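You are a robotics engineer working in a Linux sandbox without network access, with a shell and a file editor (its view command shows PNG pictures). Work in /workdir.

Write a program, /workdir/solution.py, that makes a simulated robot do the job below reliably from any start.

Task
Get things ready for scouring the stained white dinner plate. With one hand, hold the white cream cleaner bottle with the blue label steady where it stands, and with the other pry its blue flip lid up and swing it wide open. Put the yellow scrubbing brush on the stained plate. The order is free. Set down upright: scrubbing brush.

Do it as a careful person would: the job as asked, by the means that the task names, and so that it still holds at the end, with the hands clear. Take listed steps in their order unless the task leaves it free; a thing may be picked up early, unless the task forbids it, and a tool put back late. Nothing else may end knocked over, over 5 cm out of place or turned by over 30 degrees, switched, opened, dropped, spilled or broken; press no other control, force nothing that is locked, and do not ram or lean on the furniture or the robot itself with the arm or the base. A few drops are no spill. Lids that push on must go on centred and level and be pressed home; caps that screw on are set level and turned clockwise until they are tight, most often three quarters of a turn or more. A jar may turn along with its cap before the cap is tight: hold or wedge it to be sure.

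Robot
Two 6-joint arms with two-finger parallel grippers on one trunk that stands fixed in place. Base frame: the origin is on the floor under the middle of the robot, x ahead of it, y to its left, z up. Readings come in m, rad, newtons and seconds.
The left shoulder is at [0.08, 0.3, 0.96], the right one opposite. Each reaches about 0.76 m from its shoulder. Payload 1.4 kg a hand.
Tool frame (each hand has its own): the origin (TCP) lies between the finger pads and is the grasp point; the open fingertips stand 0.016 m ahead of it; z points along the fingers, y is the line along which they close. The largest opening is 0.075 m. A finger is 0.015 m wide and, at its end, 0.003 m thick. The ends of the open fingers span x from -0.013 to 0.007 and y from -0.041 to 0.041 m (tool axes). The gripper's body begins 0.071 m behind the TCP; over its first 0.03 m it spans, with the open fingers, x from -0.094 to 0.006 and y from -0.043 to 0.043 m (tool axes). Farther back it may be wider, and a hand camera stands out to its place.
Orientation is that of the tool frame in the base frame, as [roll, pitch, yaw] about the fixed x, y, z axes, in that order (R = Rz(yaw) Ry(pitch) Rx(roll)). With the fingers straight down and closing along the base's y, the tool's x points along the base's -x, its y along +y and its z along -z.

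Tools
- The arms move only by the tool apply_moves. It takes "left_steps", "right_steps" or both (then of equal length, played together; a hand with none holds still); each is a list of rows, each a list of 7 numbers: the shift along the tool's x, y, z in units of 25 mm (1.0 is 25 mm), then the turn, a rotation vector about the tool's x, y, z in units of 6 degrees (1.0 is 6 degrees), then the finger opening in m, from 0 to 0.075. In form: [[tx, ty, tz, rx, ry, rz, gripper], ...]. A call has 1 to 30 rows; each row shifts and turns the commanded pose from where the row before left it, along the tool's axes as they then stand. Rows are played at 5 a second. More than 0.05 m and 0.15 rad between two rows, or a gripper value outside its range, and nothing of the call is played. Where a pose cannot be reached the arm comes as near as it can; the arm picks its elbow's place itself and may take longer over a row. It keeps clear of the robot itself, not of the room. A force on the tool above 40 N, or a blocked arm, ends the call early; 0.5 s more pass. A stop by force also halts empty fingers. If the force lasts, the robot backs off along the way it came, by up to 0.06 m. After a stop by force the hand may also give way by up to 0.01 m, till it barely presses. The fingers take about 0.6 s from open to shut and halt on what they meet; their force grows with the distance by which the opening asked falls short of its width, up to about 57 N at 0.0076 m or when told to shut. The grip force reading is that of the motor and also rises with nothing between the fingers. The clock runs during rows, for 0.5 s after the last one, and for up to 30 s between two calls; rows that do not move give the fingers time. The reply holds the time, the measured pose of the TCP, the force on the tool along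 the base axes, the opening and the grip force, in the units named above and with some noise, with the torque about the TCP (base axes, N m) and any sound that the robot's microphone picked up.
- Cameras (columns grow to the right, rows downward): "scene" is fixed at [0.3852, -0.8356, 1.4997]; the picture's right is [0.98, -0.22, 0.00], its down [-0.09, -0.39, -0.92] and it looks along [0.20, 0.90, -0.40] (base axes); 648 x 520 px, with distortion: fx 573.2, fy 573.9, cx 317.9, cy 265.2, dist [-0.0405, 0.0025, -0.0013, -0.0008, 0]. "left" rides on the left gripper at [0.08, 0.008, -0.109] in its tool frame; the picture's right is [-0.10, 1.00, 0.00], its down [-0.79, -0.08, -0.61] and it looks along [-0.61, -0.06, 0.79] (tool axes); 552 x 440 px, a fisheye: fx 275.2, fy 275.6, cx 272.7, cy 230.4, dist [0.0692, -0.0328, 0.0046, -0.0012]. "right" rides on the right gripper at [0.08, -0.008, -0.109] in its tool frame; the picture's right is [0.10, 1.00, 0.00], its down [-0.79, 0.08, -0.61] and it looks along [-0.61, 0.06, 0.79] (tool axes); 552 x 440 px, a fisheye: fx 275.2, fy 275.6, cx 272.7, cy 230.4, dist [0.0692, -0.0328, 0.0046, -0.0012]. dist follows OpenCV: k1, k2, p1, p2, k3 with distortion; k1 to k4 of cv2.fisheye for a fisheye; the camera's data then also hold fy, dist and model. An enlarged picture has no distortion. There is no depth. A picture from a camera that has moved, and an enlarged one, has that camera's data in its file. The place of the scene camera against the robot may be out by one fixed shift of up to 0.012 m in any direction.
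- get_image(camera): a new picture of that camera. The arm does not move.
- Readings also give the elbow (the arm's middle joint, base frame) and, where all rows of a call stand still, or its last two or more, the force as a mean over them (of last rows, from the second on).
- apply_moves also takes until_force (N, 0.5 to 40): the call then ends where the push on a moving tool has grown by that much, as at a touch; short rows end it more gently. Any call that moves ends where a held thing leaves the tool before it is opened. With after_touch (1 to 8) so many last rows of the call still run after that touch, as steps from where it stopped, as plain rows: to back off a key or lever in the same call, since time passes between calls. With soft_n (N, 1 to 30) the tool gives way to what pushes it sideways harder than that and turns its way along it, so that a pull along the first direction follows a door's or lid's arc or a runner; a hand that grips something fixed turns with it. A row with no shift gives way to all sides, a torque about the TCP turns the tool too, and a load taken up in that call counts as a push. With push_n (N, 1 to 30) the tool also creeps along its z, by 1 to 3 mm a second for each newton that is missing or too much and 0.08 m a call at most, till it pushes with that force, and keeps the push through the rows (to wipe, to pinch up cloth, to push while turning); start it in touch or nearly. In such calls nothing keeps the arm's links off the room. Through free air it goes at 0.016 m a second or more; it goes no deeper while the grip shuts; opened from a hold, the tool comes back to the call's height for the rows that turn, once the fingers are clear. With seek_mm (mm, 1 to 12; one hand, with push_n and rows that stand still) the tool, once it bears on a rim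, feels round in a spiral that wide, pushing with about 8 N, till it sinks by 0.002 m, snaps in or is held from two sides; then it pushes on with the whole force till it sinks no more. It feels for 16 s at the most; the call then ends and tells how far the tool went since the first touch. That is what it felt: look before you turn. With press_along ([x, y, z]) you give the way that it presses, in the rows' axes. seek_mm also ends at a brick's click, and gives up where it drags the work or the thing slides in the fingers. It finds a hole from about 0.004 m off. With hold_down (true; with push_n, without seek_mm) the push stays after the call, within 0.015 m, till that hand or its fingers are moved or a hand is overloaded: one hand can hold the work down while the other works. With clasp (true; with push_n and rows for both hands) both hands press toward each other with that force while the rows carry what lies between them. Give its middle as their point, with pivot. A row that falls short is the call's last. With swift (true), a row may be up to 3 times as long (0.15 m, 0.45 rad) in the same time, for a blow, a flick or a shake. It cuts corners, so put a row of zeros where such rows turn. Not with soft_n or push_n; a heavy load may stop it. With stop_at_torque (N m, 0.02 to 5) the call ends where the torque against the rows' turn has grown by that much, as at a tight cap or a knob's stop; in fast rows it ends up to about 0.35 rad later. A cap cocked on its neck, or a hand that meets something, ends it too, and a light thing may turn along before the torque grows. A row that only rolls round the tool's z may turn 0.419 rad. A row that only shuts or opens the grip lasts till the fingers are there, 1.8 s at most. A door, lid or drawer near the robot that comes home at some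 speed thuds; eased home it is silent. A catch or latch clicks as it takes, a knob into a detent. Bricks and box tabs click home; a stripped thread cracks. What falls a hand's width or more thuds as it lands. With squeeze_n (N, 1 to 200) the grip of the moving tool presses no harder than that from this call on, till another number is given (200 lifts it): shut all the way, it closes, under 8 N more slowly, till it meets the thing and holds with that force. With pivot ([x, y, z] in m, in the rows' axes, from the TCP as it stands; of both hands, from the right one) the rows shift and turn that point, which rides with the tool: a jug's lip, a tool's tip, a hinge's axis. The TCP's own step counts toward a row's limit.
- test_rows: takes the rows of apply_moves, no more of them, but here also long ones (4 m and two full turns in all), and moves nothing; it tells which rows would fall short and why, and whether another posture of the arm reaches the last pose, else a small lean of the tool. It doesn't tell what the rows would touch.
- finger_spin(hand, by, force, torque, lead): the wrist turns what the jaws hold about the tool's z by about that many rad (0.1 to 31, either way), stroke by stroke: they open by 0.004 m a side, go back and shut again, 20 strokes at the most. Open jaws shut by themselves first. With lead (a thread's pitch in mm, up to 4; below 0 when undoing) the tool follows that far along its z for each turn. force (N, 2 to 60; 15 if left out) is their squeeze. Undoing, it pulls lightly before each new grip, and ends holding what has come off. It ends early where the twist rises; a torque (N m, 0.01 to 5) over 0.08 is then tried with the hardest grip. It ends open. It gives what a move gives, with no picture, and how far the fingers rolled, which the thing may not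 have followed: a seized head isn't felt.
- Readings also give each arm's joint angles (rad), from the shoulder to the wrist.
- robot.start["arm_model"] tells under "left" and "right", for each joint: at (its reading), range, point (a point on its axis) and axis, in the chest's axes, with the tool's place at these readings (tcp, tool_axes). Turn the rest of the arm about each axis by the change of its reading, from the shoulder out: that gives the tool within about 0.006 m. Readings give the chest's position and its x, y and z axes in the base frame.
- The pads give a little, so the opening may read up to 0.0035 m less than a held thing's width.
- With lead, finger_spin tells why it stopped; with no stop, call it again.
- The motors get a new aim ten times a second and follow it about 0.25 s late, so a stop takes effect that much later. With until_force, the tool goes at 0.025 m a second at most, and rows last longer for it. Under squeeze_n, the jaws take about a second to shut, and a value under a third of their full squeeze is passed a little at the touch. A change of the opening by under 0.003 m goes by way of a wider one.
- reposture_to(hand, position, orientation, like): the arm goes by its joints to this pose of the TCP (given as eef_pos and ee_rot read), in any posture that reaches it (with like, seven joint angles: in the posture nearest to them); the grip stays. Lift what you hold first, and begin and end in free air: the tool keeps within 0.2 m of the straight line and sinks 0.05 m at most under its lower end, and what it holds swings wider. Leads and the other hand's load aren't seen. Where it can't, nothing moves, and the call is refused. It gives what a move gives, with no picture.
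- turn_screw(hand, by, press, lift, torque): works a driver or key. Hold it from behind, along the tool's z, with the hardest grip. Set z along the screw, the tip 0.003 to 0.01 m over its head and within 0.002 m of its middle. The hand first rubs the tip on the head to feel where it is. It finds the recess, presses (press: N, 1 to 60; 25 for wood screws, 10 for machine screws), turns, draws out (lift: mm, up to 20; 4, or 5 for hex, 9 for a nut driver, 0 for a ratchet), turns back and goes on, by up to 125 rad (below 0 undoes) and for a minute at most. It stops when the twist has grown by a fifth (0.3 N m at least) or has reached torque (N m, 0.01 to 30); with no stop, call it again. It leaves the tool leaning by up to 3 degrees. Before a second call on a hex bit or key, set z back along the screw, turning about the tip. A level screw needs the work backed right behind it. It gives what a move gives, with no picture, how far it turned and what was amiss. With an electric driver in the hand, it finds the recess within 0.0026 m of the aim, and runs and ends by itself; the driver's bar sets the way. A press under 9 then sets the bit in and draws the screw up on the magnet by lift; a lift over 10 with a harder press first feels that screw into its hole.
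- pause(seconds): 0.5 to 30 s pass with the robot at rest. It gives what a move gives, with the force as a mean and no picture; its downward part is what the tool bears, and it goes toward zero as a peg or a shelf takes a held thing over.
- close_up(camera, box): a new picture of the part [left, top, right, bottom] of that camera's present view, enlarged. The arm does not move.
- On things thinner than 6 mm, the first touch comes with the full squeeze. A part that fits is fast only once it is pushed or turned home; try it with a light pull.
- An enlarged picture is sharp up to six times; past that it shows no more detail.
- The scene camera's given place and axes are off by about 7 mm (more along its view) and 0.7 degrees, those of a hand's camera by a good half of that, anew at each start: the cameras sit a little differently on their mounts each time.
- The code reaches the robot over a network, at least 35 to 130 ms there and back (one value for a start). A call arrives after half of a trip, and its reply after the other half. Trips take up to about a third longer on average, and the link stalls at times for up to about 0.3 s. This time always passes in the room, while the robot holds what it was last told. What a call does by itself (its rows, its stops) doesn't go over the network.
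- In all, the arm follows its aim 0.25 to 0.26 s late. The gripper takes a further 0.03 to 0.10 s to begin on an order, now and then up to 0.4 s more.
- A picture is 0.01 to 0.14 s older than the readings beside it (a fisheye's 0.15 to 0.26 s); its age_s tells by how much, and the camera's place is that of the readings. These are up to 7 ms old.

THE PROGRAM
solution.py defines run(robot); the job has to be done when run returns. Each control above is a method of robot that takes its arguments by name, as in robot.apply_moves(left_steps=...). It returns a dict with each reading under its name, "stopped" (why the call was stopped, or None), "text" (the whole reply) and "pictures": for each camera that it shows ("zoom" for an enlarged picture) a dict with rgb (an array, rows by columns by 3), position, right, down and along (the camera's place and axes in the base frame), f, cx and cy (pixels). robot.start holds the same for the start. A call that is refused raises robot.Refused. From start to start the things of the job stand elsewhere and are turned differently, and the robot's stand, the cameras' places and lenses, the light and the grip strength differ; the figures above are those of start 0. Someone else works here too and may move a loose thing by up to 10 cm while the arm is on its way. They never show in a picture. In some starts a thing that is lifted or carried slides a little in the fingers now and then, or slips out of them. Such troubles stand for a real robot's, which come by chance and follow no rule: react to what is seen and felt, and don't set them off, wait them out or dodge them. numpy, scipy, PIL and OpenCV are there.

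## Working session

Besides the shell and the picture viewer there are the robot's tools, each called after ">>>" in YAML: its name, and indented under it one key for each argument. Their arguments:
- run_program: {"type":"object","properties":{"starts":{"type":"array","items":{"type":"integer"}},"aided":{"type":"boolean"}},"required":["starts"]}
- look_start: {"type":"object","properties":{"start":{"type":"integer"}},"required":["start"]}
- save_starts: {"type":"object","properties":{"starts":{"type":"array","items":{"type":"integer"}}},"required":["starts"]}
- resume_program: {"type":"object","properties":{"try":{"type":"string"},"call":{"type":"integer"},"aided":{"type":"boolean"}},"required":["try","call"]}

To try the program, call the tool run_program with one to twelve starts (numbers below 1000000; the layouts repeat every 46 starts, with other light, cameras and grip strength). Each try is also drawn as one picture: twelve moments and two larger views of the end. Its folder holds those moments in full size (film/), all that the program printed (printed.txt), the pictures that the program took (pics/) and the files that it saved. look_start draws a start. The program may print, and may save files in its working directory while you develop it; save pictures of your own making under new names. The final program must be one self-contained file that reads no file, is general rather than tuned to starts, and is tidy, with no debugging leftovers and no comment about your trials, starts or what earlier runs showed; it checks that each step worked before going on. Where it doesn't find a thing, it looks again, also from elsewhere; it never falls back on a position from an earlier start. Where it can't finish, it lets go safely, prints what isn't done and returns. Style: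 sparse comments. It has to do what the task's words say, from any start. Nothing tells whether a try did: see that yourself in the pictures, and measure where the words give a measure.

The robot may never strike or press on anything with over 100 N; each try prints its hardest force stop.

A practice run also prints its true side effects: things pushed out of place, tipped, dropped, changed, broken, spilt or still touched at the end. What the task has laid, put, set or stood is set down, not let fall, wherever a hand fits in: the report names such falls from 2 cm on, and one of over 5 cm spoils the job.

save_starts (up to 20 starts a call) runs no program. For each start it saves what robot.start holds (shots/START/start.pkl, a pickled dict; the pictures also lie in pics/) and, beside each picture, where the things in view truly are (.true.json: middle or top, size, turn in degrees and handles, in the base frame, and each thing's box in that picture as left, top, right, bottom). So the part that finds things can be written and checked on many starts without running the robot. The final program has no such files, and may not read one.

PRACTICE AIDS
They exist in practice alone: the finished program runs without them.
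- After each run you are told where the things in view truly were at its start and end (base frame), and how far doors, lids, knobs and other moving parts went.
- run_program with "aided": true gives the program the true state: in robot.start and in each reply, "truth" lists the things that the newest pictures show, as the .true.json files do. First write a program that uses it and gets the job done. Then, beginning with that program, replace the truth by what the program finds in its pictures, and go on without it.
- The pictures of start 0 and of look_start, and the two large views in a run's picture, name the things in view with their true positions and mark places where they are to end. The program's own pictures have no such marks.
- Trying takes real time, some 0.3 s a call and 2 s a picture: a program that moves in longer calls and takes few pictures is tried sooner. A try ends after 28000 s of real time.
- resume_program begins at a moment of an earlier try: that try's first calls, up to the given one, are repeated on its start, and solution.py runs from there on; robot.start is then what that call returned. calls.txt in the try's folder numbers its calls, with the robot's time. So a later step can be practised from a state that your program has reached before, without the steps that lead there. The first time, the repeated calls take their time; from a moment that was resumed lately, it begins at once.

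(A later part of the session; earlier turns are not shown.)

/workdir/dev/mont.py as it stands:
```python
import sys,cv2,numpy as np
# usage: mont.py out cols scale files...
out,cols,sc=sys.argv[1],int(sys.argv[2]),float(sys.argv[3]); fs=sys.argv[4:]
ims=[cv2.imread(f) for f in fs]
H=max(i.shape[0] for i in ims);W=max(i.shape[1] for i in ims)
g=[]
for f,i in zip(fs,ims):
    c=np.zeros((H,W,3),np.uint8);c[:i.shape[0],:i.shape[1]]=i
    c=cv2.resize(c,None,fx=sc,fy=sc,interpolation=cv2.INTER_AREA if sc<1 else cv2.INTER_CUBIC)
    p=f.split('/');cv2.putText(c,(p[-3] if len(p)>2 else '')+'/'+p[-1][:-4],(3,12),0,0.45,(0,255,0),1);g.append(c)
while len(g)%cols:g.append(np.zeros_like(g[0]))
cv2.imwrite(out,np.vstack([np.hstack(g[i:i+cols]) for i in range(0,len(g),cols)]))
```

View /workdir/dev/m.png

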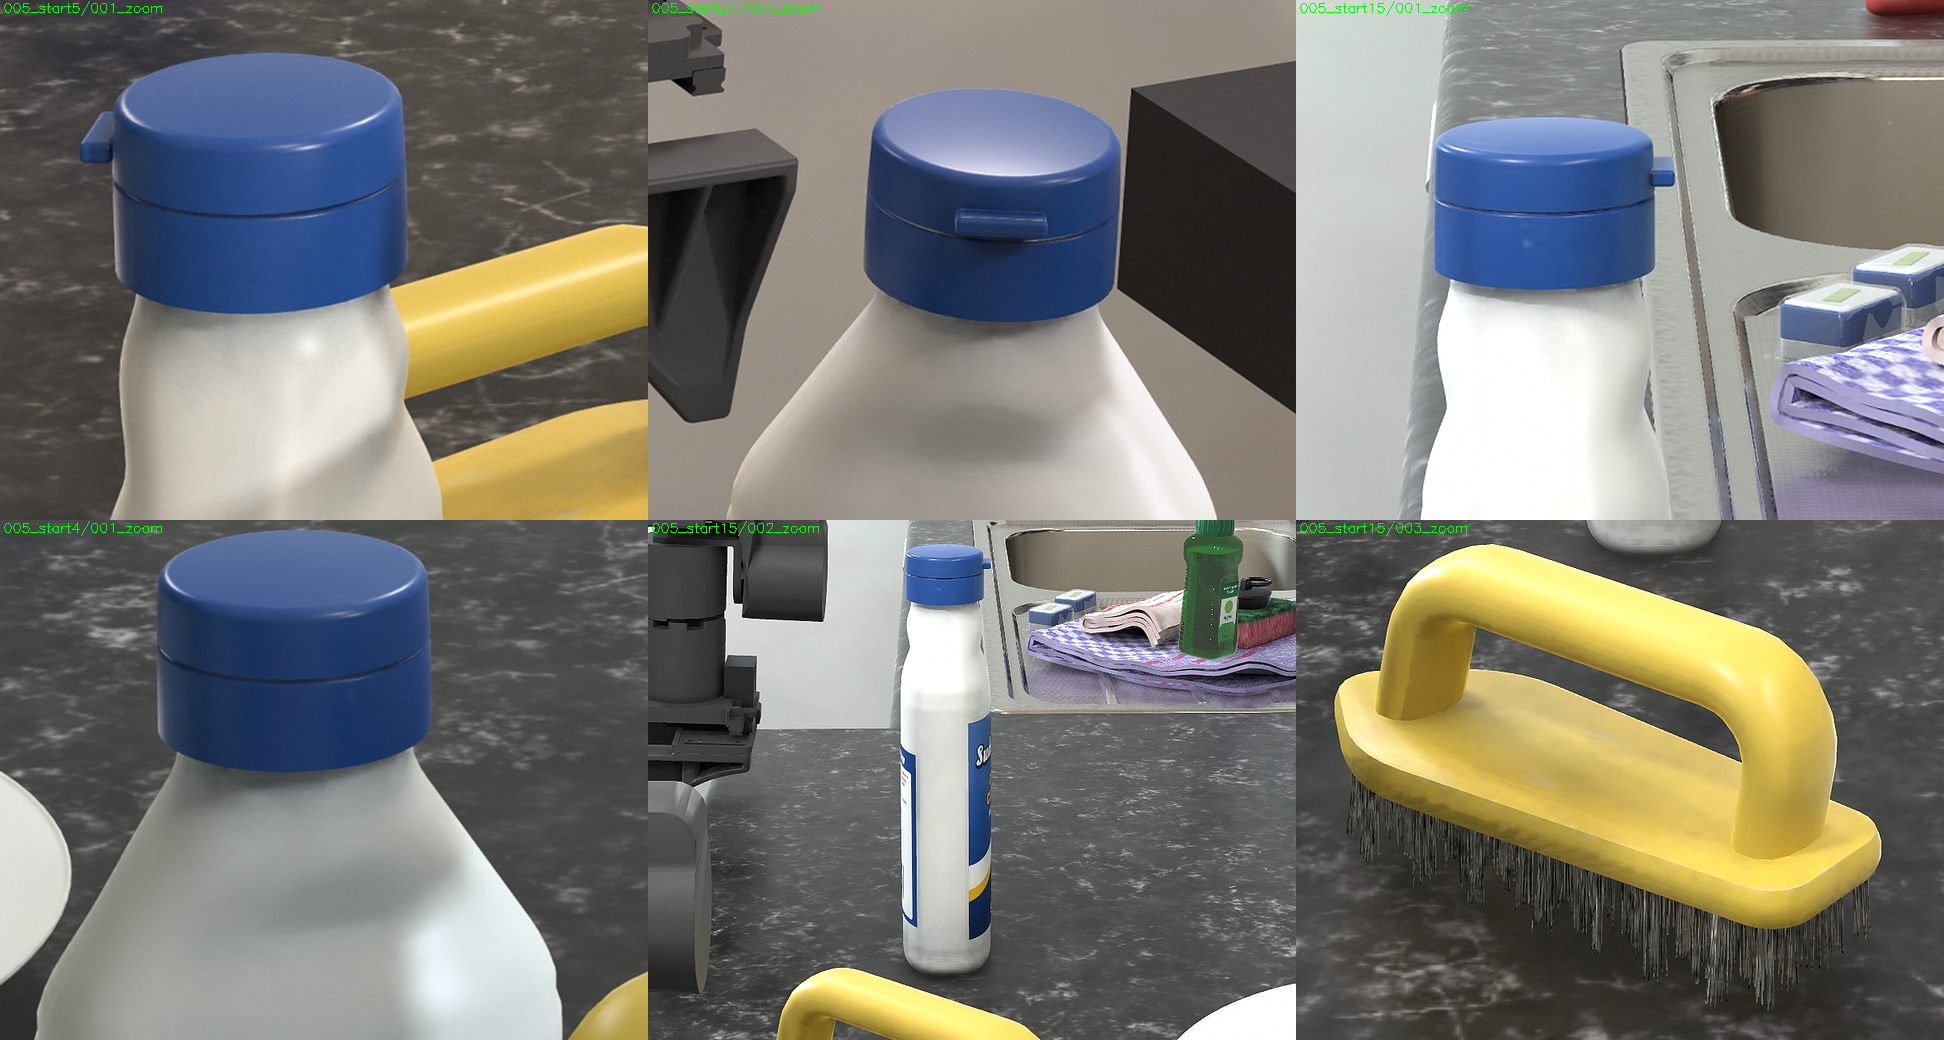

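```bash
cd /workdir; cat > dev/kin.py <<'E'
import numpy as np
from scipy.spatial.transform import Rotation as Rot
L1,L2,BEND,L4,L5,OFF=0.264,0.2521,0.2405,0.0740,0.1666,0.0435
LO=np.array([-2.58,-1.535,0.24,-1.535,-1.535,-2.059]);HI=np.array([2.58,2.059,3.054,1.535,1.535,2.059])
def ik(side,p,R):
    """side +1 left, -1 right. returns q (yaw,shoulder,elbow,pitch,side,roll) & slack in reach"""
    x,y,z=R[...,0],R[...,1],R[...,2]
    W=p-L5*z-OFF*x-np.array([0.06,0.3*side,0.96])
    a=np.arctan2(W[...,1],W[...,0]);c,s=np.cos(a),np.sin(a)
    e=np.stack([c,s,0*c],-1);n=np.stack([-s,c,0*c],-1)
    zn=(z*n).sum(-1);q5=np.arcsin(np.clip(zn,-1,1))
    t=np.arctan2((z*e).sum(-1),z[...,2]);t=np.where(t<-1,t+2*np.pi,t)
    r=np.hypot(W[...,0],W[...,1])-0.02-L4*np.sin(t);h=W[...,2]-L4*np.cos(t)
    d=np.hypot(r,h)
    b=np.arccos(np.clip((d*d-L1**2-L2**2)/(2*L1*L2),-1,1))
    q1=np.arctan2(r,h)-np.arctan2(L2*np.sin(b),L1+L2*np.cos(b))
    q3=b+BEND;q4=t-q1-q3
    x0=e*np.cos(t)[...,None]+np.array([0,0,-1.])*np.sin(t)[...,None]
    q6=np.arctan2(-(y*x0).sum(-1),(x*x0).sum(-1))
    return np.stack([a,q1,q3,q4,q5,q6],-1),L1+L2-d
def tool(head,tilt,roll=0):
    h,t,r=np.radians([head,tilt,roll])
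    z=np.array([np.cos(h)*np.cos(t),np.sin(h)*np.cos(t),-np.sin(t)]);y=np.array([-np.sin(h),np.cos(h),0]);x=np.cross(y,z)
    return np.stack([x*np.cos(r)+y*np.sin(r),y*np.cos(r)-x*np.sin(r),z],1)
def ok(side,p,R,m=0.005,jm=0.08):
    q,s=ik(side,p,R)
    lo=LO+jm;lo[2]=0
    return (s>m)&np.all(q>lo,-1)&np.all(q<HI-jm,-1)
E
cat > dev/reach.py <<'E'
import json,pickle,sys;sys.path.insert(0,'dev')
from kin import *
d=pickle.load(open('shots/0/start.pkl','rb'))
for s,n in((1,'left'),(-1,'right')):
    print(ik(s,np.array(d[n+'_eef_pos']),Rot.from_euler('xyz',d[n+'_ee_rot']).as_matrix()),d[n+'_joint angles'])
for s in range(46):
    T={x['name']:x for x in json.load(open(f'shots/{s}/pics/000_scene.true.json'))['things']}
    b=np.array(T['cream cleaner']['centre']);psi=(T['cream cleaner']['yaw']-90+180)%360-180
    o=f'{s:2d} {b[:2]} psi {psi:5.0f} '
    for side in(1,-1):
        v=b[:2]-[0.06,0.3*side]
        o+=f'| d {np.hypot(*v):.3f} h {np.degrees(np.arctan2(v[1],v[0])):4.0f} '
        for z,back,tilt in((1.0,0.02,10),(1.10,0.036,0)):
            hs=[h for h in range(-180,180,2) if ok(side,np.array([b[0]-back*np.cos(np.radians(h)),b[1]-back*np.sin(np.radians(h)),z]),tool(h,tilt),m=0.002)]
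            o+=f'[{min(hs):4d},{max(hs):4d}] ' if hs else '[   none  ] '
    print(o)
E
python3 dev/reach.py
```

```text
(array([-0.00416369,  0.1358627 ,  2.06370622,  0.93905739, -0.00760587,
        0.00442907]), np.float64(0.19985949668493264)) [0.005, 0.138, 0.0, 2.063, 0.937, 1.564, -0.003]
(array([-0.00482355,  0.13790602,  2.06520711,  0.9355283 ,  0.00761175,
       -0.00641636]), np.float64(0.20016544615552906)) [-0.003, 0.138, 0.0, 2.065, 0.934, 1.564, -0.007]
 0 [0.458 0.198] psi  -173 | d 0.411 h  -14 [ -82,  52] [ -68,  38] | d 0.638 h   51 [  -8, 110] [ -10, 114] 
 1 [0.497 0.098] psi   -64 | d 0.481 h  -25 [ -94,  44] [ -82,  32] | d 0.591 h   42 [ -22, 108] [ -20, 104] 
 2 [0.592 0.163] psi   -19 | d 0.549 h  -14 [ -82,  54] [ -76,  46] | d 0.705 h   41 [   0,  82] [  -2,  84] 
 3 [0.498 0.051] psi   -67 | d 0.504 h  -30 [ -98,  40] [ -88,  30] | d 0.561 h   39 [ -28, 106] [ -22, 100] 
 4 [0.602 0.1  ] psi   -72 | d 0.578 h  -20 [ -86,  46] [ -82,  42] | d 0.674 h   36 [ -14,  88] [ -16,  88] 
 5 [0.522 0.207] psi    -4 | d 0.471 h  -11 [ -80,  58] [ -68,  46] | d 0.686 h   48 [   0,  96] [   0,  96] 
 6 [0.564 0.151] psi    79 | d 0.526 h  -16 [ -86,  52] [ -76,  44] | d 0.676 h   42 [  -8,  92] [ -10,  92] 
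 7 [0.62  0.137] psi  -133 | d 0.583 h  -16 [ -82,  50] [ -78,  46] | d 0.710 h   38 [  -2,  78] [  -2,  78] 
 8 [0.564 0.148] psi  -145 | d 0.526 h  -17 [ -86,  52] [ -76,  44] | d 0.674 h   42 [ -10,  92] [ -10,  94] 
 9 [0.517 0.169] psi  -165 | d 0.475 h  -16 [ -84,  52] [ -74,  42] | d 0.655 h   46 [ -10, 102] [ -12, 102] 
10 [0.602 0.135] psi   -79 | d 0.567 h  -17 [ -84,  50] [ -78,  44] | d 0.695 h   39 [  -6,  84] [  -6,  84] 
11 [0.43  0.216] psi    21 | d 0.379 h  -13 [ -78,  52] [ -64,  38] | d 0.635 h   54 [  -6, 114] [  -8, 116] 
12 [0.609 0.203] psi    -6 | d 0.558 h  -10 [ -78,  58] [ -72,  52] | d 0.745 h   42 [  18,  68] [  16,  70] 
13 [0.5   0.199] psi  -166 | d 0.451 h  -13 [ -82,  56] [ -68,  42] | d 0.665 h   49 [  -4, 102] [  -6, 102] 
14 [0.588 0.196] psi   125 | d 0.538 h  -11 [ -80,  58] [ -72,  50] | d 0.724 h   43 [   8,  78] [   8,  78] 
15 [0.531 0.028] psi     0 | d 0.544 h  -30 [ -98,  38] [ -90,  30] | d 0.574 h   35 [ -32, 102] [ -26,  96] 
16 [0.474 0.073] psi    47 | d 0.472 h  -29 [ -98,  40] [ -86,  28] | d 0.557 h   42 [ -26, 110] [ -20, 104] 
17 [0.458 0.106] psi  -121 | d 0.443 h  -26 [ -94,  42] [ -82,  30] | d 0.569 h   46 [ -22, 112] [ -16, 108] 
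18 [0.393 0.281] psi     8 | d 0.334 h   -3 [ -64,  58] [ -48,  42] | d 0.670 h   60 [   8, 112] [   8, 114] 
19 [0.407 0.122] psi   -77 | d 0.390 h  -27 [ -92,  38] [ -78,  24] | d 0.546 h   51 [ -18, 120] [ -10, 112] 
20 [0.605 0.04 ] psi    20 | d 0.604 h  -26 [ -90,  38] [ -88,  38] | d 0.642 h   32 [ -26,  90] [ -28,  92] 
21 [0.559 0.11 ] psi    61 | d 0.534 h  -21 [ -90,  48] [ -82,  40] | d 0.646 h   39 [ -18,  96] [ -20, 100] 
22 [0.492 0.198] psi   -41 | d 0.444 h  -13 [ -82,  54] [ -68,  42] | d 0.659 h   49 [  -6, 104] [  -6, 104] 
23 [0.534 0.281] psi   158 | d 0.474 h   -2 [ -70,  66] [ -60,  54] | d 0.750 h   51 [  30,  72] [  26,  76] 
24 [0.516 0.172] psi   -14 | d 0.474 h  -16 [ -84,  52] [ -72,  42] | d 0.656 h   46 [ -10, 102] [ -10, 102] 
25 [0.621 0.212] psi    -6 | d 0.568 h   -9 [ -76,  58] [ -70,  52] | d 0.760 h   42 [  28,  56] [  22,  62] 
26 [0.584 0.143] psi   -41 | d 0.547 h  -17 [ -86,  52] [ -78,  44] | d 0.686 h   40 [  -8,  88] [  -8,  88] 
27 [0.632 0.268] psi  -152 | d 0.573 h   -3 [ -70,  64] [ -66,  58] | d 0.806 h   45 [   none  ] [   none  ] 
28 [0.527 0.098] psi   167 | d 0.509 h  -23 [ -92,  46] [ -82,  36] | d 0.614 h   40 [ -22, 104] [ -22, 104] 
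29 [0.519 0.079] psi  -111 | d 0.509 h  -26 [ -94,  44] [ -84,  34] | d 0.595 h   40 [ -26, 104] [ -24, 102] 
30 [0.504 0.098] psi   -93 | d 0.488 h  -24 [ -94,  44] [ -82,  34] | d 0.596 h   42 [ -22, 106] [ -20, 104] 
31 [0.538 0.247] psi   -51 | d 0.481 h   -6 [ -76,  62] [ -64,  52] | d 0.726 h   49 [  16,  82] [  14,  84] 
32 [0.491 0.045] psi    36 | d 0.501 h  -31 [-100,  38] [ -90,  28] | d 0.552 h   39 [ -30, 106] [ -22, 100] 
33 [0.526 0.284] psi  -115 | d 0.466 h   -2 [ -70,  66] [ -58,  54] | d 0.747 h   51 [  28,  74] [  26,  78] 
34 [0.588 0.036] psi  -120 | d 0.590 h  -27 [ -92,  38] [ -88,  36] | d 0.626 h   32 [ -28,  94] [ -32,  96] 
35 [ 0.616 -0.005] psi  -100 | d 0.634 h  -29 [ -88,  30] [ -92,  34] | d 0.629 h   28 [ -32,  88] [ -36,  92] 
36 [0.588 0.171] psi   -22 | d 0.544 h  -14 [ -82,  54] [ -74,  46] | d 0.708 h   42 [   2,  82] [   0,  84] 
37 [ 0.491 -0.065] psi   -67 | d 0.565 h  -40 [-108,  26] [-102,  22] | d 0.491 h   29 [ -40,  98] [ -30,  86] 
38 [0.627 0.216] psi   -90 | d 0.573 h   -8 [ -76,  58] [ -70,  54] | d 0.767 h   42 [  36,  48] [  28,  58] 
39 [0.433 0.152] psi   -30 | d 0.401 h  -22 [ -88,  44] [ -74,  30] | d 0.586 h   50 [ -16, 116] [ -12, 112] 
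40 [0.533 0.294] psi  -143 | d 0.473 h   -1 [ -70,  68] [ -58,  56] | d 0.759 h   51 [  36,  66] [  32,  72] 
41 [0.603 0.122] psi   -45 | d 0.571 h  -18 [ -84,  48] [ -80,  44] | d 0.688 h   38 [ -10,  86] [ -10,  86] 
42 [ 0.64  -0.118] psi  -137 | d 0.715 h  -36 [ -74,   2] [ -74,   4] | d 0.608 h   17 [ -46,  80] [ -46,  80] 
43 [0.589 0.181] psi   -76 | d 0.542 h  -13 [ -82,  56] [ -74,  48] | d 0.715 h   42 [   4,  80] [   4,  82] 
44 [0.512 0.142] psi   161 | d 0.479 h  -19 [ -88,  50] [ -76,  38] | d 0.632 h   44 [ -16, 104] [ -18, 108] 
45 [0.553 0.063] psi    57 | d 0.547 h  -26 [ -94,  42] [ -86,  36] | d 0.612 h   36 [ -26, 100] [ -26, 100] 
```

```bash
cd /workdir; python3 - <<'E'
import pickle,json
for s in range(46):
    d=pickle.load(open(f'shots/{s}/start.pkl','rb'))
    T={x['name']:x for x in json.load(open(f'shots/{s}/pics/000_scene.true.json'))['things']}
    print(s,[round(v,2) for v in d['left_eef_pos']+d['right_eef_pos']],T.get('dishwasher start button',{}).get('centre'),end=' ; ' if s%2==0 else '\n')
E
cat > solution.py <<'E'
import numpy as np, time
from scipy.spatial.transform import Rotation as Rot
def tool(head,tilt,roll=0):
    h,t,r=np.radians([head,tilt,roll])
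    z=np.array([np.cos(h)*np.cos(t),np.sin(h)*np.cos(t),-np.sin(t)]);y=np.array([-np.sin(h),np.cos(h),0]);x=np.cross(y,z)
    return np.stack([x*np.cos(r)+y*np.sin(r),y*np.cos(r)-x*np.sin(r),z],1)
def run(robot):
    import pickle
    L=[]
    def show(n,r):
        L.append((n,{k:v for k,v in r.items() if k not in('pictures','truth')},list(r.get('pictures',{}))))
        pickle.dump(L,open('log.pkl','wb'))
        return r
    show('up',robot.apply_moves(left_steps=[[0.2,0,-1,0,0,0,0.075]]*12,right_steps=[[0.2,0,-1,0,0,0,0.075]]*12))
    for i in range(3): show('zero',robot.apply_moves(left_steps=[[0,0,0,0,0,0,0.075]]*3))
    show('pause',robot.pause(seconds=1))
    show('test',robot.test_rows(left_steps=[[-40,0,0,0,0,0,0.075]]))
    show('rep',robot.reposture_to(hand='left',position=[0.36,0.25,1.2],orientation=list(Rot.from_matrix(tool(-20,55)).as_euler('xyz'))))
    show('zero',robot.apply_moves(left_steps=[[0,0,0,0,0,0,0.075]]*3))
    show('rep',robot.reposture_to(hand='right',position=[0.36,-0.25,1.2],orientation=list(Rot.from_matrix(tool(20,55)).as_euler('xyz'))))
    for i in range(6): show('small',robot.apply_moves(left_steps=[[0,0.04,0,0,0,0,0.0]]*2))
    for i in range(6): show('small',robot.apply_moves(left_steps=[[0,-0.04,0,0,0,0,0.0]]*2))
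    show('img',robot.get_image(camera='right'))
    show('img',robot.get_image(camera='left'))
    show('img',robot.get_image(camera='scene'))
    show('zoom',robot.close_up(camera='left',box=[176,100,376,260]))
E
```

```text
0 [0.31, 0.3, 0.89, 0.31, -0.3, 0.88] [0.395, -0.06, 0.771] ; 1 [0.31, 0.3, 0.88, 0.31, -0.3, 0.88] [0.445, -0.26, 0.771]
2 [0.4, 0.3, 0.89, 0.4, -0.3, 0.88] [0.495, -0.21, 0.771] ; 3 [0.31, 0.3, 1.03, 0.24, -0.46, 1.03] [0.345, -0.16, 0.771]
4 [0.4, 0.3, 0.89, 0.31, -0.3, 0.88] [0.395, -0.31, 0.771] ; 5 [0.31, 0.3, 0.89, 0.31, -0.3, 0.88] [0.445, -0.06, 0.771]
6 [0.31, 0.3, 1.03, 0.24, -0.46, 1.03] [0.345, 0.04, 0.771] ; 7 [0.31, 0.3, 0.88, 0.31, -0.3, 0.88] [0.445, -0.11, 0.771]
8 [0.31, 0.3, 1.03, 0.24, -0.46, 1.03] [0.345, -0.06, 0.771] ; 9 [0.31, 0.3, 1.03, 0.24, -0.46, 1.03] [0.345, -0.26, 0.771]
10 [0.31, 0.3, 0.88, 0.31, -0.3, 0.88] [0.445, -0.26, 0.771] ; 11 [0.29, 0.38, 0.89, 0.31, -0.3, 0.88] [0.395, -0.11, 0.771]
12 [0.31, 0.3, 0.88, 0.31, -0.3, 0.88] [0.445, -0.26, 0.771] ; 13 [0.31, 0.3, 0.89, 0.31, -0.3, 0.88] [0.395, -0.06, 0.771]
14 [0.4, 0.3, 0.89, 0.4, -0.3, 0.88] [0.495, -0.21, 0.771] ; 15 [0.31, 0.3, 0.89, 0.31, -0.3, 0.88] [0.395, -0.11, 0.771]
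16 [0.31, 0.3, 0.89, 0.3, -0.3, 0.88] [0.445, -0.06, 0.771] ; 17 [0.31, 0.3, 0.89, 0.31, -0.3, 0.88] [0.395, -0.11, 0.771]
18 [0.24, 0.46, 1.03, 0.3, -0.3, 0.88] [0.395, -0.06, 0.771] ; 19 [0.31, 0.3, 0.88, 0.31, -0.3, 0.88] [0.395, -0.16, 0.771]
20 [0.31, 0.3, 0.88, 0.31, -0.3, 0.88] [0.445, -0.06, 0.771] ; 21 [0.4, 0.3, 0.89, 0.4, -0.3, 0.88] [0.495, -0.21, 0.771]
22 [0.31, 0.3, 0.88, 0.31, -0.3, 0.89] [0.445, -0.26, 0.771] ; 23 [0.31, 0.3, 0.89, 0.3, -0.3, 0.88] [0.395, -0.11, 0.771]
24 [0.3, 0.3, 0.89, 0.31, -0.3, 0.88] [0.445, -0.26, 0.771] ; 25 [0.31, 0.3, 0.89, 0.31, -0.3, 0.88] [0.445, -0.26, 0.771]
26 [0.31, 0.3, 0.88, 0.31, -0.3, 0.88] [0.445, -0.26, 0.771] ; 27 [0.31, 0.3, 0.88, 0.31, -0.3, 0.88] [0.445, -0.11, 0.771]
28 [0.31, 0.3, 0.89, 0.31, -0.3, 0.88] [0.445, -0.26, 0.771] ; 29 [0.31, 0.3, 1.03, 0.24, -0.46, 1.03] [0.345, -0.16, 0.771]
30 [0.31, 0.3, 0.89, 0.31, -0.3, 0.88] [0.395, -0.06, 0.771] ; 31 [0.31, 0.3, 0.88, 0.3, -0.3, 0.88] [0.395, -0.21, 0.771]
32 [0.31, 0.3, 0.89, 0.3, -0.3, 0.88] [0.445, -0.26, 0.771] ; 33 [0.31, 0.3, 0.88, 0.31, -0.3, 0.88] [0.395, -0.06, 0.771]
34 [0.3, 0.3, 0.89, 0.31, -0.3, 0.88] [0.445, -0.11, 0.771] ; 35 [0.3, 0.3, 0.89, 0.31, -0.3, 0.88] [0.395, -0.16, 0.771]
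36 [0.31, 0.3, 0.89, 0.31, -0.3, 0.88] [0.395, -0.11, 0.771] ; 37 [0.3, 0.3, 0.89, 0.31, -0.3, 0.88] [0.445, -0.11, 0.771]
38 [0.31, 0.3, 0.89, 0.31, -0.3, 0.88] [0.445, -0.06, 0.771] ; 39 [0.31, 0.3, 0.88, 0.31, -0.3, 0.88] [0.395, -0.06, 0.771]
40 [0.31, 0.3, 0.88, 0.31, -0.3, 0.88] [0.395, -0.16, 0.771] ; 41 [0.31, 0.3, 0.89, 0.31, -0.3, 0.88] [0.445, -0.26, 0.771]
42 [0.4, 0.3, 0.89, 0.3, -0.24, 0.88] [0.272, -0.428, 0.771] ; 43 [0.3, 0.3, 0.89, 0.31, -0.3, 0.88] [0.445, -0.16, 0.771]
44 [0.4, 0.3, 0.89, 0.31, -0.3, 0.88] [0.445, -0.36, 0.771] ; 45 [0.4, 0.3, 0.89, 0.4, -0.3, 0.89] [0.495, -0.11, 0.771]
```

>>> run_program:
  starts: [7]
  aided: true

```text
start 7: the program crashed; ended at 8 s after 7 calls; force stops 0; side effects: none; picture: runs/006_start7/film.png
truly, at the start (base frame, m): cream cleaner middle [0.62, 0.137, 1.003], turned -43.0 degrees; cream cleaner flip lid middle [0.62, 0.137, 1.11], turned to -0.0 degrees (shut 0.0, open 150.0); scrubbing brush middle [0.565, -0.057, 0.942], turned -62.0 degrees; dinner plate middle [0.805, -0.113, 0.912], turned -2.0 degrees; dishwasher power button middle [0.445, 0.23, 0.771], slid to -0.0 (shut 0.0, open 0.002); dishwasher program dial middle [0.436, 0.17, 0.777], turned to 0.0 degrees (shut 0.0, open 240.0); dishwasher start button middle [0.445, -0.11, 0.771], slid to -0.0 (shut 0.0, open 0.002); middle cupboard drawer middle [0.656, -0.436, 0.771], slid to 0.0 (shut 0.0, open 0.473)
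truly, at the end (base frame, m): cream cleaner middle [0.62, 0.137, 1.003], turned -43.0 degrees; cream cleaner flip lid middle [0.62, 0.137, 1.11], turned to -0.0 degrees (shut 0.0, open 150.0); scrubbing brush middle [0.565, -0.057, 0.942], turned -62.0 degrees; dinner plate middle [0.805, -0.113, 0.912], turned -2.0 degrees; dishwasher power button middle [0.445, 0.23, 0.771], slid to -0.0 (shut 0.0, open 0.002); dishwasher program dial middle [0.436, 0.17, 0.777], turned to 0.0 degrees (shut 0.0, open 240.0); dishwasher start button middle [0.445, -0.11, 0.771], slid to -0.0 (shut 0.0, open 0.002)
truly, parts that move: cream cleaner flip lid turns from 0 (shut) to 150 (open) degrees: -0 at the start, -0 to -0 on the way, -0 at the end; dishwasher power button slides from 0 (shut) to 2 (open) mm: -0 at the start, -0 to -0 on the way, -0 at the end; dishwasher program dial turns from 0 (shut) to 240 (open) degrees: 0 at the start, 0 to 0 on the way, 0 at the end; dishwasher start button slides from 0 (shut) to 2 (open) mm: -0 at the start, -0 to -0 on the way, -0 at the end; middle cupboard drawer slides from 0 (shut) to 473 (open) mm: 0 at the start, 0 to 0 on the way, 0 at the end
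Traceback (most recent call last):
  File "solution.py", line 18, in run
    show('rep',robot.reposture_to(hand='left',position=[0.36,0.25,1.2],orientation=list(Rot.from_matrix(tool(-20,55)).as_euler('xyz'))))
               ~~~~~~~~~~~~~~~~~~^^^^^^^^^^^^^^^^^^^^^^^^^^^^^^^^^^^^^^^^^^^^^^^^^^^^^^^^^^^^^^^^^^^^^^^^^^^^^^^^^^^^^^^^^^^^^^^^^^^^^^
Refused: it found no way there; nothing moved
```

```bash
cd /workdir; ls runs/006_start7 runs/006_start7/pics; cat runs/006_start7/calls.txt | cut -c1-200; python3 - <<'E'
import pickle,glob,sys
sys.path.insert(0,'dev')
from kin import *
L=pickle.load(open('runs/006_start7/log.pkl','rb'))
print(L[0][1]['text'],L[0][1].keys())
for n,r,p in L[1:]:
    print(n,p,{k:r.get(k) for k in('time','left_eef_pos','left_ee_rot','left_contact_force')})
print(L[-1][1])
print(ik(1,np.array([0.36,0.25,1.2]),tool(-20,55)))
E
```

```text
runs/006_start7:
calls.txt
film
film.png
log.pkl
pics
printed.txt
solution.py

runs/006_start7/pics:
000_left.json
000_left.png
000_right.json
000_right.png
000_scene.json
000_scene.png
1 2.0 s apply_moves
2 3.3 s apply_moves
3 4.5 s apply_moves
4 5.8 s apply_moves
5 7.4 s pause
6 7.5 s test_rows
time: 2.0
left_eef_pos: [0.2762, 0.3007, 1.0318]
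left_ee_rot: [3.133, -0.007, 3.138]
left_contact_force: [-0.8, -0.3, -2.1]
left_torque: [0.0, 0.0, 0.02]
left_opening: 0.075
left_grip_force: 0.1
left_joint angles: [0.003, -0.021, 0.0, 1.641, 1.529, 1.58, 0.0]
left_elbow: [0.0739, 0.3002, 1.2241]
left hand out of reach, approached as far as the arm can: row 7 (row 7: joint 4 at its end (1 is at the shoulder); short by 0.025 m and 0.0 rad)
right_eef_pos: [0.276, -0.3017, 1.0324]
right_ee_rot: [-3.136, -0.005, 3.14]
right_contact_force: [0.7, -0.8, -1.8]
right_torque: [0.0, -0.05, 0.02]
right_opening: 0.075
right_grip_force: 0.0
right_joint angles: [-0.003, -0.024, 0.0, 1.641, 1.529, 1.576, -0.002]
right_elbow: [0.0741, -0.3001, 1.224]
right hand out of reach, approached as far as the arm can: row 7 (row 7: joint 4 at its end (1 is at the shoulder); short by 0.025 m and 0.0 rad)
left joints allow a turn about the tool's z of: [1.222, -1.222]
right joints allow a turn about the tool's z of: [1.222, -1.222]
chest position: [0.0, 0.0, 0.9599]
chest axes: [[1.0, 0.0, 0.0], [0.0, 1.0, 0.0], [0.0, 0.0, 1.0]] dict_keys(['stopped', 'text', 'time', 'left_eef_pos', 'left_ee_rot', 'left_contact_force', 'left_torque', 'left_opening', 'left_grip_force', 'left_joint angles', 'left_elbow', 'left hand out of reach, approached as far as the arm can', 'right_eef_pos', 'right_ee_rot', 'right_contact_force', 'right_torque', 'right_opening', 'right_grip_force', 'right_joint angles', 'right_elbow', 'right hand out of reach, approached as far as the arm can', "left joints allow a turn about the tool's z of", "right joints allow a turn about the tool's z of", 'chest position', 'chest axes'])
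zero [] {'time': 3.3, 'left_eef_pos': [0.2763, 0.3007, 1.0319], 'left_ee_rot': [3.133, -0.007, 3.138], 'left_contact_force': [-0.1, -0.1, -2.8]}
zero [] {'time': 4.5, 'left_eef_pos': [0.2763, 0.3007, 1.032], 'left_ee_rot': [3.133, -0.007, 3.138], 'left_contact_force': [0.2, -0.8, -1.7]}
zero [] {'time': 5.8, 'left_eef_pos': [0.2764, 0.3007, 1.032], 'left_ee_rot': [3.133, -0.007, 3.138], 'left_contact_force': [0.1, 0.9, -2.1]}
pause [] {'time': 7.4, 'left_eef_pos': [0.2764, 0.3007, 1.0321], 'left_ee_rot': [3.133, -0.005, 3.138], 'left_contact_force': [0.3, 0.1, -2.1]}
test [] {'time': None, 'left_eef_pos': None, 'left_ee_rot': None, 'left_contact_force': None}
{'stopped': None, 'text': 'left hand would fall short: row 1 (row 1: joint 4 at its end (1 is at the shoulder); short by 0.95 m and 0.0 rad; no clear posture reaches the last pose from here)', 'left hand would fall short': 'row 1 (row 1: joint 4 at its end (1 is at the shoulder); short by 0.95 m and 0.0 rad; no clear posture reaches the last pose from here)'}
(array([-0.12048801,  0.11679876,  0.77590646,  1.65034792, -0.13033688,
        0.1883126 ]), np.float64(0.018373025567493317))
```

```bash
cd /workdir; cat > dev/base.py <<'E'
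import numpy as np, time, pickle, cv2
from scipy.spatial.transform import Rotation as Rot
L1,L2,BEND,L4,L5,OFF=0.264,0.2521,0.2405,0.0740,0.1666,0.0435
LO=np.array([-2.58,-1.535,0.0,-1.535,-1.535,-2.059]);HI=np.array([2.58,2.059,3.054,1.535,1.535,2.059])
UP=np.array([0,0,1.])
def ik(side,p,R):
    x,y,z=R[...,0],R[...,1],R[...,2]
    W=p-L5*z-OFF*x-np.array([0.06,0.3*side,0.96])
    a=np.arctan2(W[...,1],W[...,0]);c,s=np.cos(a),np.sin(a)
    e=np.stack([c,s,0*c],-1);n=np.stack([-s,c,0*c],-1)
    zn=(z*n).sum(-1);q5=np.arcsin(np.clip(zn,-1,1))
    t=np.arctan2((z*e).sum(-1),z[...,2]);t=np.where(t<-1,t+2*np.pi,t)
    r=np.hypot(W[...,0],W[...,1])-0.02-L4*np.sin(t);h=W[...,2]-L4*np.cos(t)
    d=np.hypot(r,h)
    b=np.arccos(np.clip((d*d-L1**2-L2**2)/(2*L1*L2),-1,1))
    q1=np.arctan2(r,h)-np.arctan2(L2*np.sin(b),L1+L2*np.cos(b))
    q3=b+BEND;q4=t-q1-q3
    x0=e*np.cos(t)[...,None]+np.array([0,0,-1.])*np.sin(t)[...,None]
    q6=np.arctan2(-(y*x0).sum(-1),(x*x0).sum(-1))
    return np.stack([a,q1,q3,q4,q5,q6],-1),L1+L2-d
def tool(head,tilt,roll=0):
    h,t,r=np.radians([head,tilt,roll])
    z=np.array([np.cos(h)*np.cos(t),np.sin(h)*np.cos(t),-np.sin(t)]);y=np.array([-np.sin(h),np.cos(h),0]);x=np.cross(y,z)
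    return np.stack([x*np.cos(r)+y*np.sin(r),y*np.cos(r)-x*np.sin(r),z],1)
def hv(d): return np.array([np.cos(np.radians(d)),np.sin(np.radians(d)),0])
LOG=[]
class Bot:
    def __init__(s,robot):
        s.r=robot;s.last=robot.start;s.grip={h:robot.start[h+'_opening'] for h in('left','right')};s.n=0
    def pose(s,h): return np.array(s.last[h+'_eef_pos']),Rot.from_euler('xyz',s.last[h+'_ee_rot']).as_matrix()
    def note(s,tag,r):
        s.n+=1
        if 'left_eef_pos' in r: s.last=r
        LOG.append((s.n,tag,{k:v for k,v in r.items() if k!='pictures'}))
        pickle.dump(LOG,open('log.pkl','wb'))
        return r
    def rows(s,h,poses,step=0.02,turn=0.1):
        p,R=s.pose(h);out=[]
        for P,Q in poses:
            w=Rot.from_matrix(R.T@Q).as_rotvec()
            n=max(1,int(np.ceil(max(np.linalg.norm(P-p)/step,np.linalg.norm(w)/turn))))
            d=(P-p)/n;dR=Rot.from_rotvec(w/n).as_matrix()
            for i in range(n):
                out.append([*(R.T@d/0.025),*(np.degrees(w/n)/6),s.grip[h]]);R=R@dR
            p=P
        return [[float(v) for v in r] for r in out]
    def play(s,h,rows,tag='',**k):
        for i in range(0,len(rows),30):
            r=s.note(tag,s.r.apply_moves(**{h+'_steps':rows[i:i+30]},**k))
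            if r['stopped']: break
        return r
    def go(s,h,p,R=None,tag='go',step=0.02,turn=0.1,**k):
        if R is None:R=s.pose(h)[1]
        return s.play(h,s.rows(h,[(np.array(p),R)],step,turn),tag,**k)
    def shift(s,h,d,tag='shift',n=1,**k):
        R=s.pose(h)[1]
        return s.play(h,[[*map(float,R.T@np.array(d)/0.025/n),0,0,0,s.grip[h]]]*n,tag,**k)
    def jaw(s,h,w,**k):
        s.grip[h]=w
        return s.play(h,[[0,0,0,0,0,0,w]]*3,'jaw',**k)
    def img(s,c): return s.note('img '+c,s.r.get_image(camera=c))
    def zoom(s,c,X,half):
        p=s.r.start['pictures'][c] if c!='scene' or 'scene' in s.r.start.get('pictures',{}) else None
        d=np.array(X)-p['position'];z=d@p['along'];u=p['cx']+p['f']*(d@p['right'])/z;v=p['cy']+p['f']*(d@p['down'])/z
        w=half*p['f']/z;hh=w*0.8
        u=np.clip(u,w,648-w);v=np.clip(v,hh,520-hh)
        return s.note('zoom',s.r.close_up(camera=c,box=[int(u-w),int(v-hh),int(u+w),int(v+hh)]))
    def truth(s,r=None): return {t['name']:t for t in (r or s.last)['truth']}
E
cat > dev/showlog.py <<'E'
import pickle,sys,numpy as np
from scipy.spatial.transform import Rotation as Rot
L=pickle.load(open(sys.argv[1]+'/log.pkl','rb'));h=sys.argv[2];a=int(sys.argv[3]) if len(sys.argv)>3 else 0
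for n,t,r in L:
    if n<a: continue
    o=f'{n} {t}'
    if h+'_eef_pos' in r and not t.startswith('img'):
        o+=f" t{r['time']} p{r[h+'_eef_pos']} r{np.round(np.degrees(r[h+'_ee_rot']),1)} F{r[h+'_contact_force']} o{r[h+'_opening']} g{r[h+'_grip_force']}"
    if r.get('stopped'): o+=' STOP '+str(r['stopped'])
    for k,v in r.items():
        if ' ' in k and not any(w in k for w in('joint angles','chest','joints allow')): o+=f' [{k}: {v}]'
        if k=='sound':o+=f' [{k}: {v}]'
    for x in r.get('truth',[]):
        if x['name']=='cream cleaner flip lid':o+=f" lid{x['now']} {x['centre']}"
    print(o)
E
cat dev/base.py > solution.py; cat >> solution.py <<'E'
def run(robot):
    b=Bot(robot)
    for h,s in(('left',1),('right',-1)):
        p,R=b.pose(h)
        b.go(h,[0.27,p[1],1.0]);b.go(h,[0.38,0.25*s,1.17],tool(-20*s,45))
        b.go(h,[0.38,0.25*s,1.17],tool(-20*s,45))
    b.jaw('left',0)
    for i in range(5): b.shift('left',[0,0.002,0])
    for i in range(5): b.shift('left',[0,-0.002,0])
    for i in range(5): b.shift('left',[0,0,0.002])
    for i in range(5): b.shift('left',[0,0,-0.002])
    for c in('left','right','scene'):b.img(c)
    b.note('zoom',robot.close_up(camera='left',box=[176,100,376,260]))
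    b.go('left',[0.5,0.3,1.1],tool(0,0,0));b.go('right',[0.5,-0.3,1.1],tool(0,0,-90));b.img('scene')
    b.zoom('scene',[0.42,0.3,1.1],0.2)
E
```

```text
(no output)
```

>>> run_program:
  starts: [7]
  aided: true

```text
start 7: the program ran to its end; ended at 38 s after 35 calls; force stops 0; side effects: none; picture: runs/007_start7/film.png
truly, at the start (base frame, m): cream cleaner middle [0.62, 0.137, 1.003], turned -43.0 degrees; cream cleaner flip lid middle [0.62, 0.137, 1.11], turned to -0.0 degrees (shut 0.0, open 150.0); scrubbing brush middle [0.565, -0.057, 0.942], turned -62.0 degrees; dinner plate middle [0.805, -0.113, 0.912], turned -2.0 degrees; dishwasher power button middle [0.445, 0.23, 0.771], slid to -0.0 (shut 0.0, open 0.002); dishwasher program dial middle [0.436, 0.17, 0.777], turned to 0.0 degrees (shut 0.0, open 240.0); dishwasher start button middle [0.445, -0.11, 0.771], slid to -0.0 (shut 0.0, open 0.002); middle cupboard drawer middle [0.656, -0.436, 0.771], slid to 0.0 (shut 0.0, open 0.473)
truly, at the end (base frame, m): cream cleaner middle [0.62, 0.137, 1.003], turned -43.0 degrees; cream cleaner flip lid middle [0.62, 0.137, 1.11], turned to -0.0 degrees (shut 0.0, open 150.0); scrubbing brush middle [0.565, -0.057, 0.942], turned -62.0 degrees; dinner plate middle [0.805, -0.113, 0.912], turned -2.0 degrees; dishwasher power button middle [0.445, 0.23, 0.771], slid to -0.0 (shut 0.0, open 0.002); dishwasher program dial middle [0.436, 0.17, 0.777], turned to 0.0 degrees (shut 0.0, open 240.0); dishwasher start button middle [0.445, -0.11, 0.771], slid to -0.0 (shut 0.0, open 0.002); middle cupboard drawer middle [0.656, -0.436, 0.771], slid to 0.0 (shut 0.0, open 0.473); measuring jug middle [0.89, -0.395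, 0.972], turned -70.0 degrees; teaspoon middle [0.7, -0.6, 0.907], turned -90.0 degrees
truly, parts that move: cream cleaner flip lid turns from 0 (shut) to 150 (open) degrees: -0 at the start, -0 to -0 on the way, -0 at the end; dishwasher power button slides from 0 (shut) to 2 (open) mm: -0 at the start, -0 to -0 on the way, -0 at the end; dishwasher program dial turns from 0 (shut) to 240 (open) degrees: 0 at the start, 0 to 0 on the way, 0 at the end; dishwasher start button slides from 0 (shut) to 2 (open) mm: -0 at the start, -0 to -0 on the way, -0 at the end; middle cupboard drawer slides from 0 (shut) to 473 (open) mm: 0 at the start, 0 to 0 on the way, 0 at the end
```

```bash
cd /workdir; d=$(ls -d runs/* | tail -1); python3 dev/showlog.py $d left; ls $d/pics | grep png; python3 dev/mont.py dev/m.png 3 1 $(ls $d/pics/*.png | tail -6)
```

```text
1 go t2.0 p[0.2694, 0.3013, 0.9971] r[179.5  -0.3 179.8] F[-1.7, -0.6, -3.1] o0.075 g0.1 lid-0.0 [0.62, 0.137, 1.11]
2 go t4.9 p[0.3758, 0.2522, 1.1727] r[180.   44.9 160.7] F[-2.9, -0.2, -5.9] o0.075 g0.0 lid-0.0 [0.62, 0.137, 1.11]
3 go t5.7 p[0.3813, 0.2497, 1.1742] r[179.7  45.9 159.8] F[1.2, -0.1, 1.9] o0.075 g0.2 lid-0.0 [0.62, 0.137, 1.11]
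4 go t7.8 p[0.3813, 0.2496, 1.1741] r[179.7  45.9 159.8] F[0.5, 1.1, 1.8] o0.075 g0.1 lid-0.0 [0.62, 0.137, 1.11]
5 go t10.6 p[0.3813, 0.2496, 1.174] r[179.7  45.9 159.8] F[0.6, 0.2, 1.7] o0.075 g0.1 lid-0.0 [0.62, 0.137, 1.11]
6 go t11.5 p[0.3813, 0.2496, 1.1739] r[179.7  45.9 159.8] F[0.4, 0.9, 1.7] o0.075 g0.2 lid-0.0 [0.62, 0.137, 1.11]
7 jaw t13.1 p[0.3811, 0.2493, 1.1724] r[179.7  45.7 159.4] F[-2.3, 0.6, -0.7] o0.0 g33.4 [left_mean force: [0.1, 0.14, 1.12]] [right_mean force: [-1.08, -0.87, -0.34]] lid-0.0 [0.62, 0.137, 1.11]
8 shift t14.0 p[0.3812, 0.2501, 1.1725] r[179.6  45.7 159.4] F[0.2, 0.1, -1.6] o0.0 g33.5 lid-0.0 [0.62, 0.137, 1.11]
9 shift t14.8 p[0.3815, 0.2523, 1.1725] r[179.5  45.8 159.2] F[-0.3, -0.3, -0.2] o0.0 g33.3 lid-0.0 [0.62, 0.137, 1.11]
10 shift t15.7 p[0.3819, 0.2535, 1.1727] r[179.5  45.8 159.2] F[-1.3, -1.9, -0.8] o0.0 g33.1 lid-0.0 [0.62, 0.137, 1.11]
11 shift t16.5 p[0.382, 0.2559, 1.1728] r[179.5  45.9 159.2] F[0.2, -1.3, 0.3] o0.0 g33.0 lid-0.0 [0.62, 0.137, 1.11]
12 shift t17.4 p[0.3825, 0.2581, 1.1729] r[179.4  46.  159.2] F[0.6, -1.1, 1.2] o0.0 g32.6 lid-0.0 [0.62, 0.137, 1.11]
13 shift t18.2 p[0.3824, 0.2567, 1.1729] r[179.5  45.9 159. ] F[-1.6, 0.4, -1.6] o0.0 g33.6 lid-0.0 [0.62, 0.137, 1.11]
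14 shift t19.1 p[0.3822, 0.2553, 1.1728] r[179.5  45.9 158.8] F[-1.3, 1.2, -1.9] o0.0 g33.1 lid-0.0 [0.62, 0.137, 1.11]
15 shift t19.9 p[0.382, 0.2526, 1.1726] r[179.6  45.9 158.6] F[-3.3, -0.3, -5.3] o0.0 g33.5 lid-0.0 [0.62, 0.137, 1.11]
16 shift t20.8 p[0.3816, 0.2509, 1.1724] r[179.6  45.8 158.6] F[-1.3, 0.5, -2.4] o0.0 g32.9 lid-0.0 [0.62, 0.137, 1.11]
17 shift t21.6 p[0.3816, 0.2487, 1.1719] r[179.7  45.7 158.6] F[-1.3, 1.5, -2.7] o0.0 g32.9 lid-0.0 [0.62, 0.137, 1.11]
18 shift t22.5 p[0.3822, 0.248, 1.1733] r[179.7  45.8 158.7] F[-3.7, -0.3, -6.3] o0.0 g33.5 lid-0.0 [0.62, 0.137, 1.11]
19 shift t23.3 p[0.3824, 0.2476, 1.1756] r[179.6  46.  158.6] F[-2.0, 1.3, -5.0] o0.0 g32.9 lid-0.0 [0.62, 0.137, 1.11]
20 shift t24.2 p[0.3821, 0.2475, 1.1777] r[179.6  46.1 158.6] F[-2.7, 1.0, -3.9] o0.0 g33.1 lid-0.0 [0.62, 0.137, 1.11]
21 shift t25.0 p[0.3822, 0.2477, 1.179] r[179.6  46.  158.6] F[-1.6, 0.4, -3.7] o0.0 g33.2 lid-0.0 [0.62, 0.137, 1.11]
22 shift t25.9 p[0.3825, 0.2477, 1.1813] r[179.6  46.1 158.6] F[-2.4, 1.3, -4.4] o0.0 g33.1 lid-0.0 [0.62, 0.137, 1.11]
23 shift t26.7 p[0.3825, 0.2477, 1.1814] r[179.6  46.1 158.6] F[-0.6, 0.6, -1.1] o0.0 g33.3 lid-0.0 [0.62, 0.137, 1.11]
24 shift t27.6 p[0.3825, 0.2481, 1.1798] r[179.7  45.9 158.7] F[0.5, 0.9, 3.7] o0.0 g32.8 lid-0.0 [0.62, 0.137, 1.11]
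25 shift t28.4 p[0.3826, 0.2477, 1.1746] r[179.9  45.2 158.8] F[2.2, 0.8, 2.9] o0.0 g32.8 lid-0.0 [0.62, 0.137, 1.11]
26 shift t29.3 p[0.3831, 0.2475, 1.1725] r[179.9  45.3 158.8] F[4.5, 1.2, 5.7] o0.0 g32.8 lid-0.0 [0.62, 0.137, 1.11]
27 shift t30.1 p[0.3836, 0.2476, 1.1695] r[179.9  45.2 158.8] F[3.0, 0.5, 5.3] o0.0 g33.5 lid-0.0 [0.62, 0.137, 1.11]
28 img left lid-0.0 [0.62, 0.137, 1.11]
29 img right lid-0.0 [0.62, 0.137, 1.11]
30 img scene lid-0.0 [0.62, 0.137, 1.11]
31 zoom [2.49 times; it has an f, cx and cy of its own: ] lid-0.0 [0.62, 0.137, 1.11]
32 go t33.1 p[0.4994, 0.3007, 1.1072] r[19.3 89.1 19.3] F[0.4, 0.8, 2.3] o0.0 g33.1 lid-0.0 [0.62, 0.137, 1.11]
33 go t37.2 p[0.4993, 0.3006, 1.1068] r[21.2 89.1 21.2] F[-0.3, 0.3, 1.4] o0.0 g33.1 lid-0.0 [0.62, 0.137, 1.11]
34 img scene lid-0.0 [0.62, 0.137, 1.11]
35 zoom [2.81 times; it has an f, cx and cy of its own: ] lid-0.0 [0.62, 0.137, 1.11]
000_left.png
000_right.png
000_scene.png
033_left.png
034_right.png
035_scene.png
036_zoom.png
040_scene.png
041_zoom.png
```

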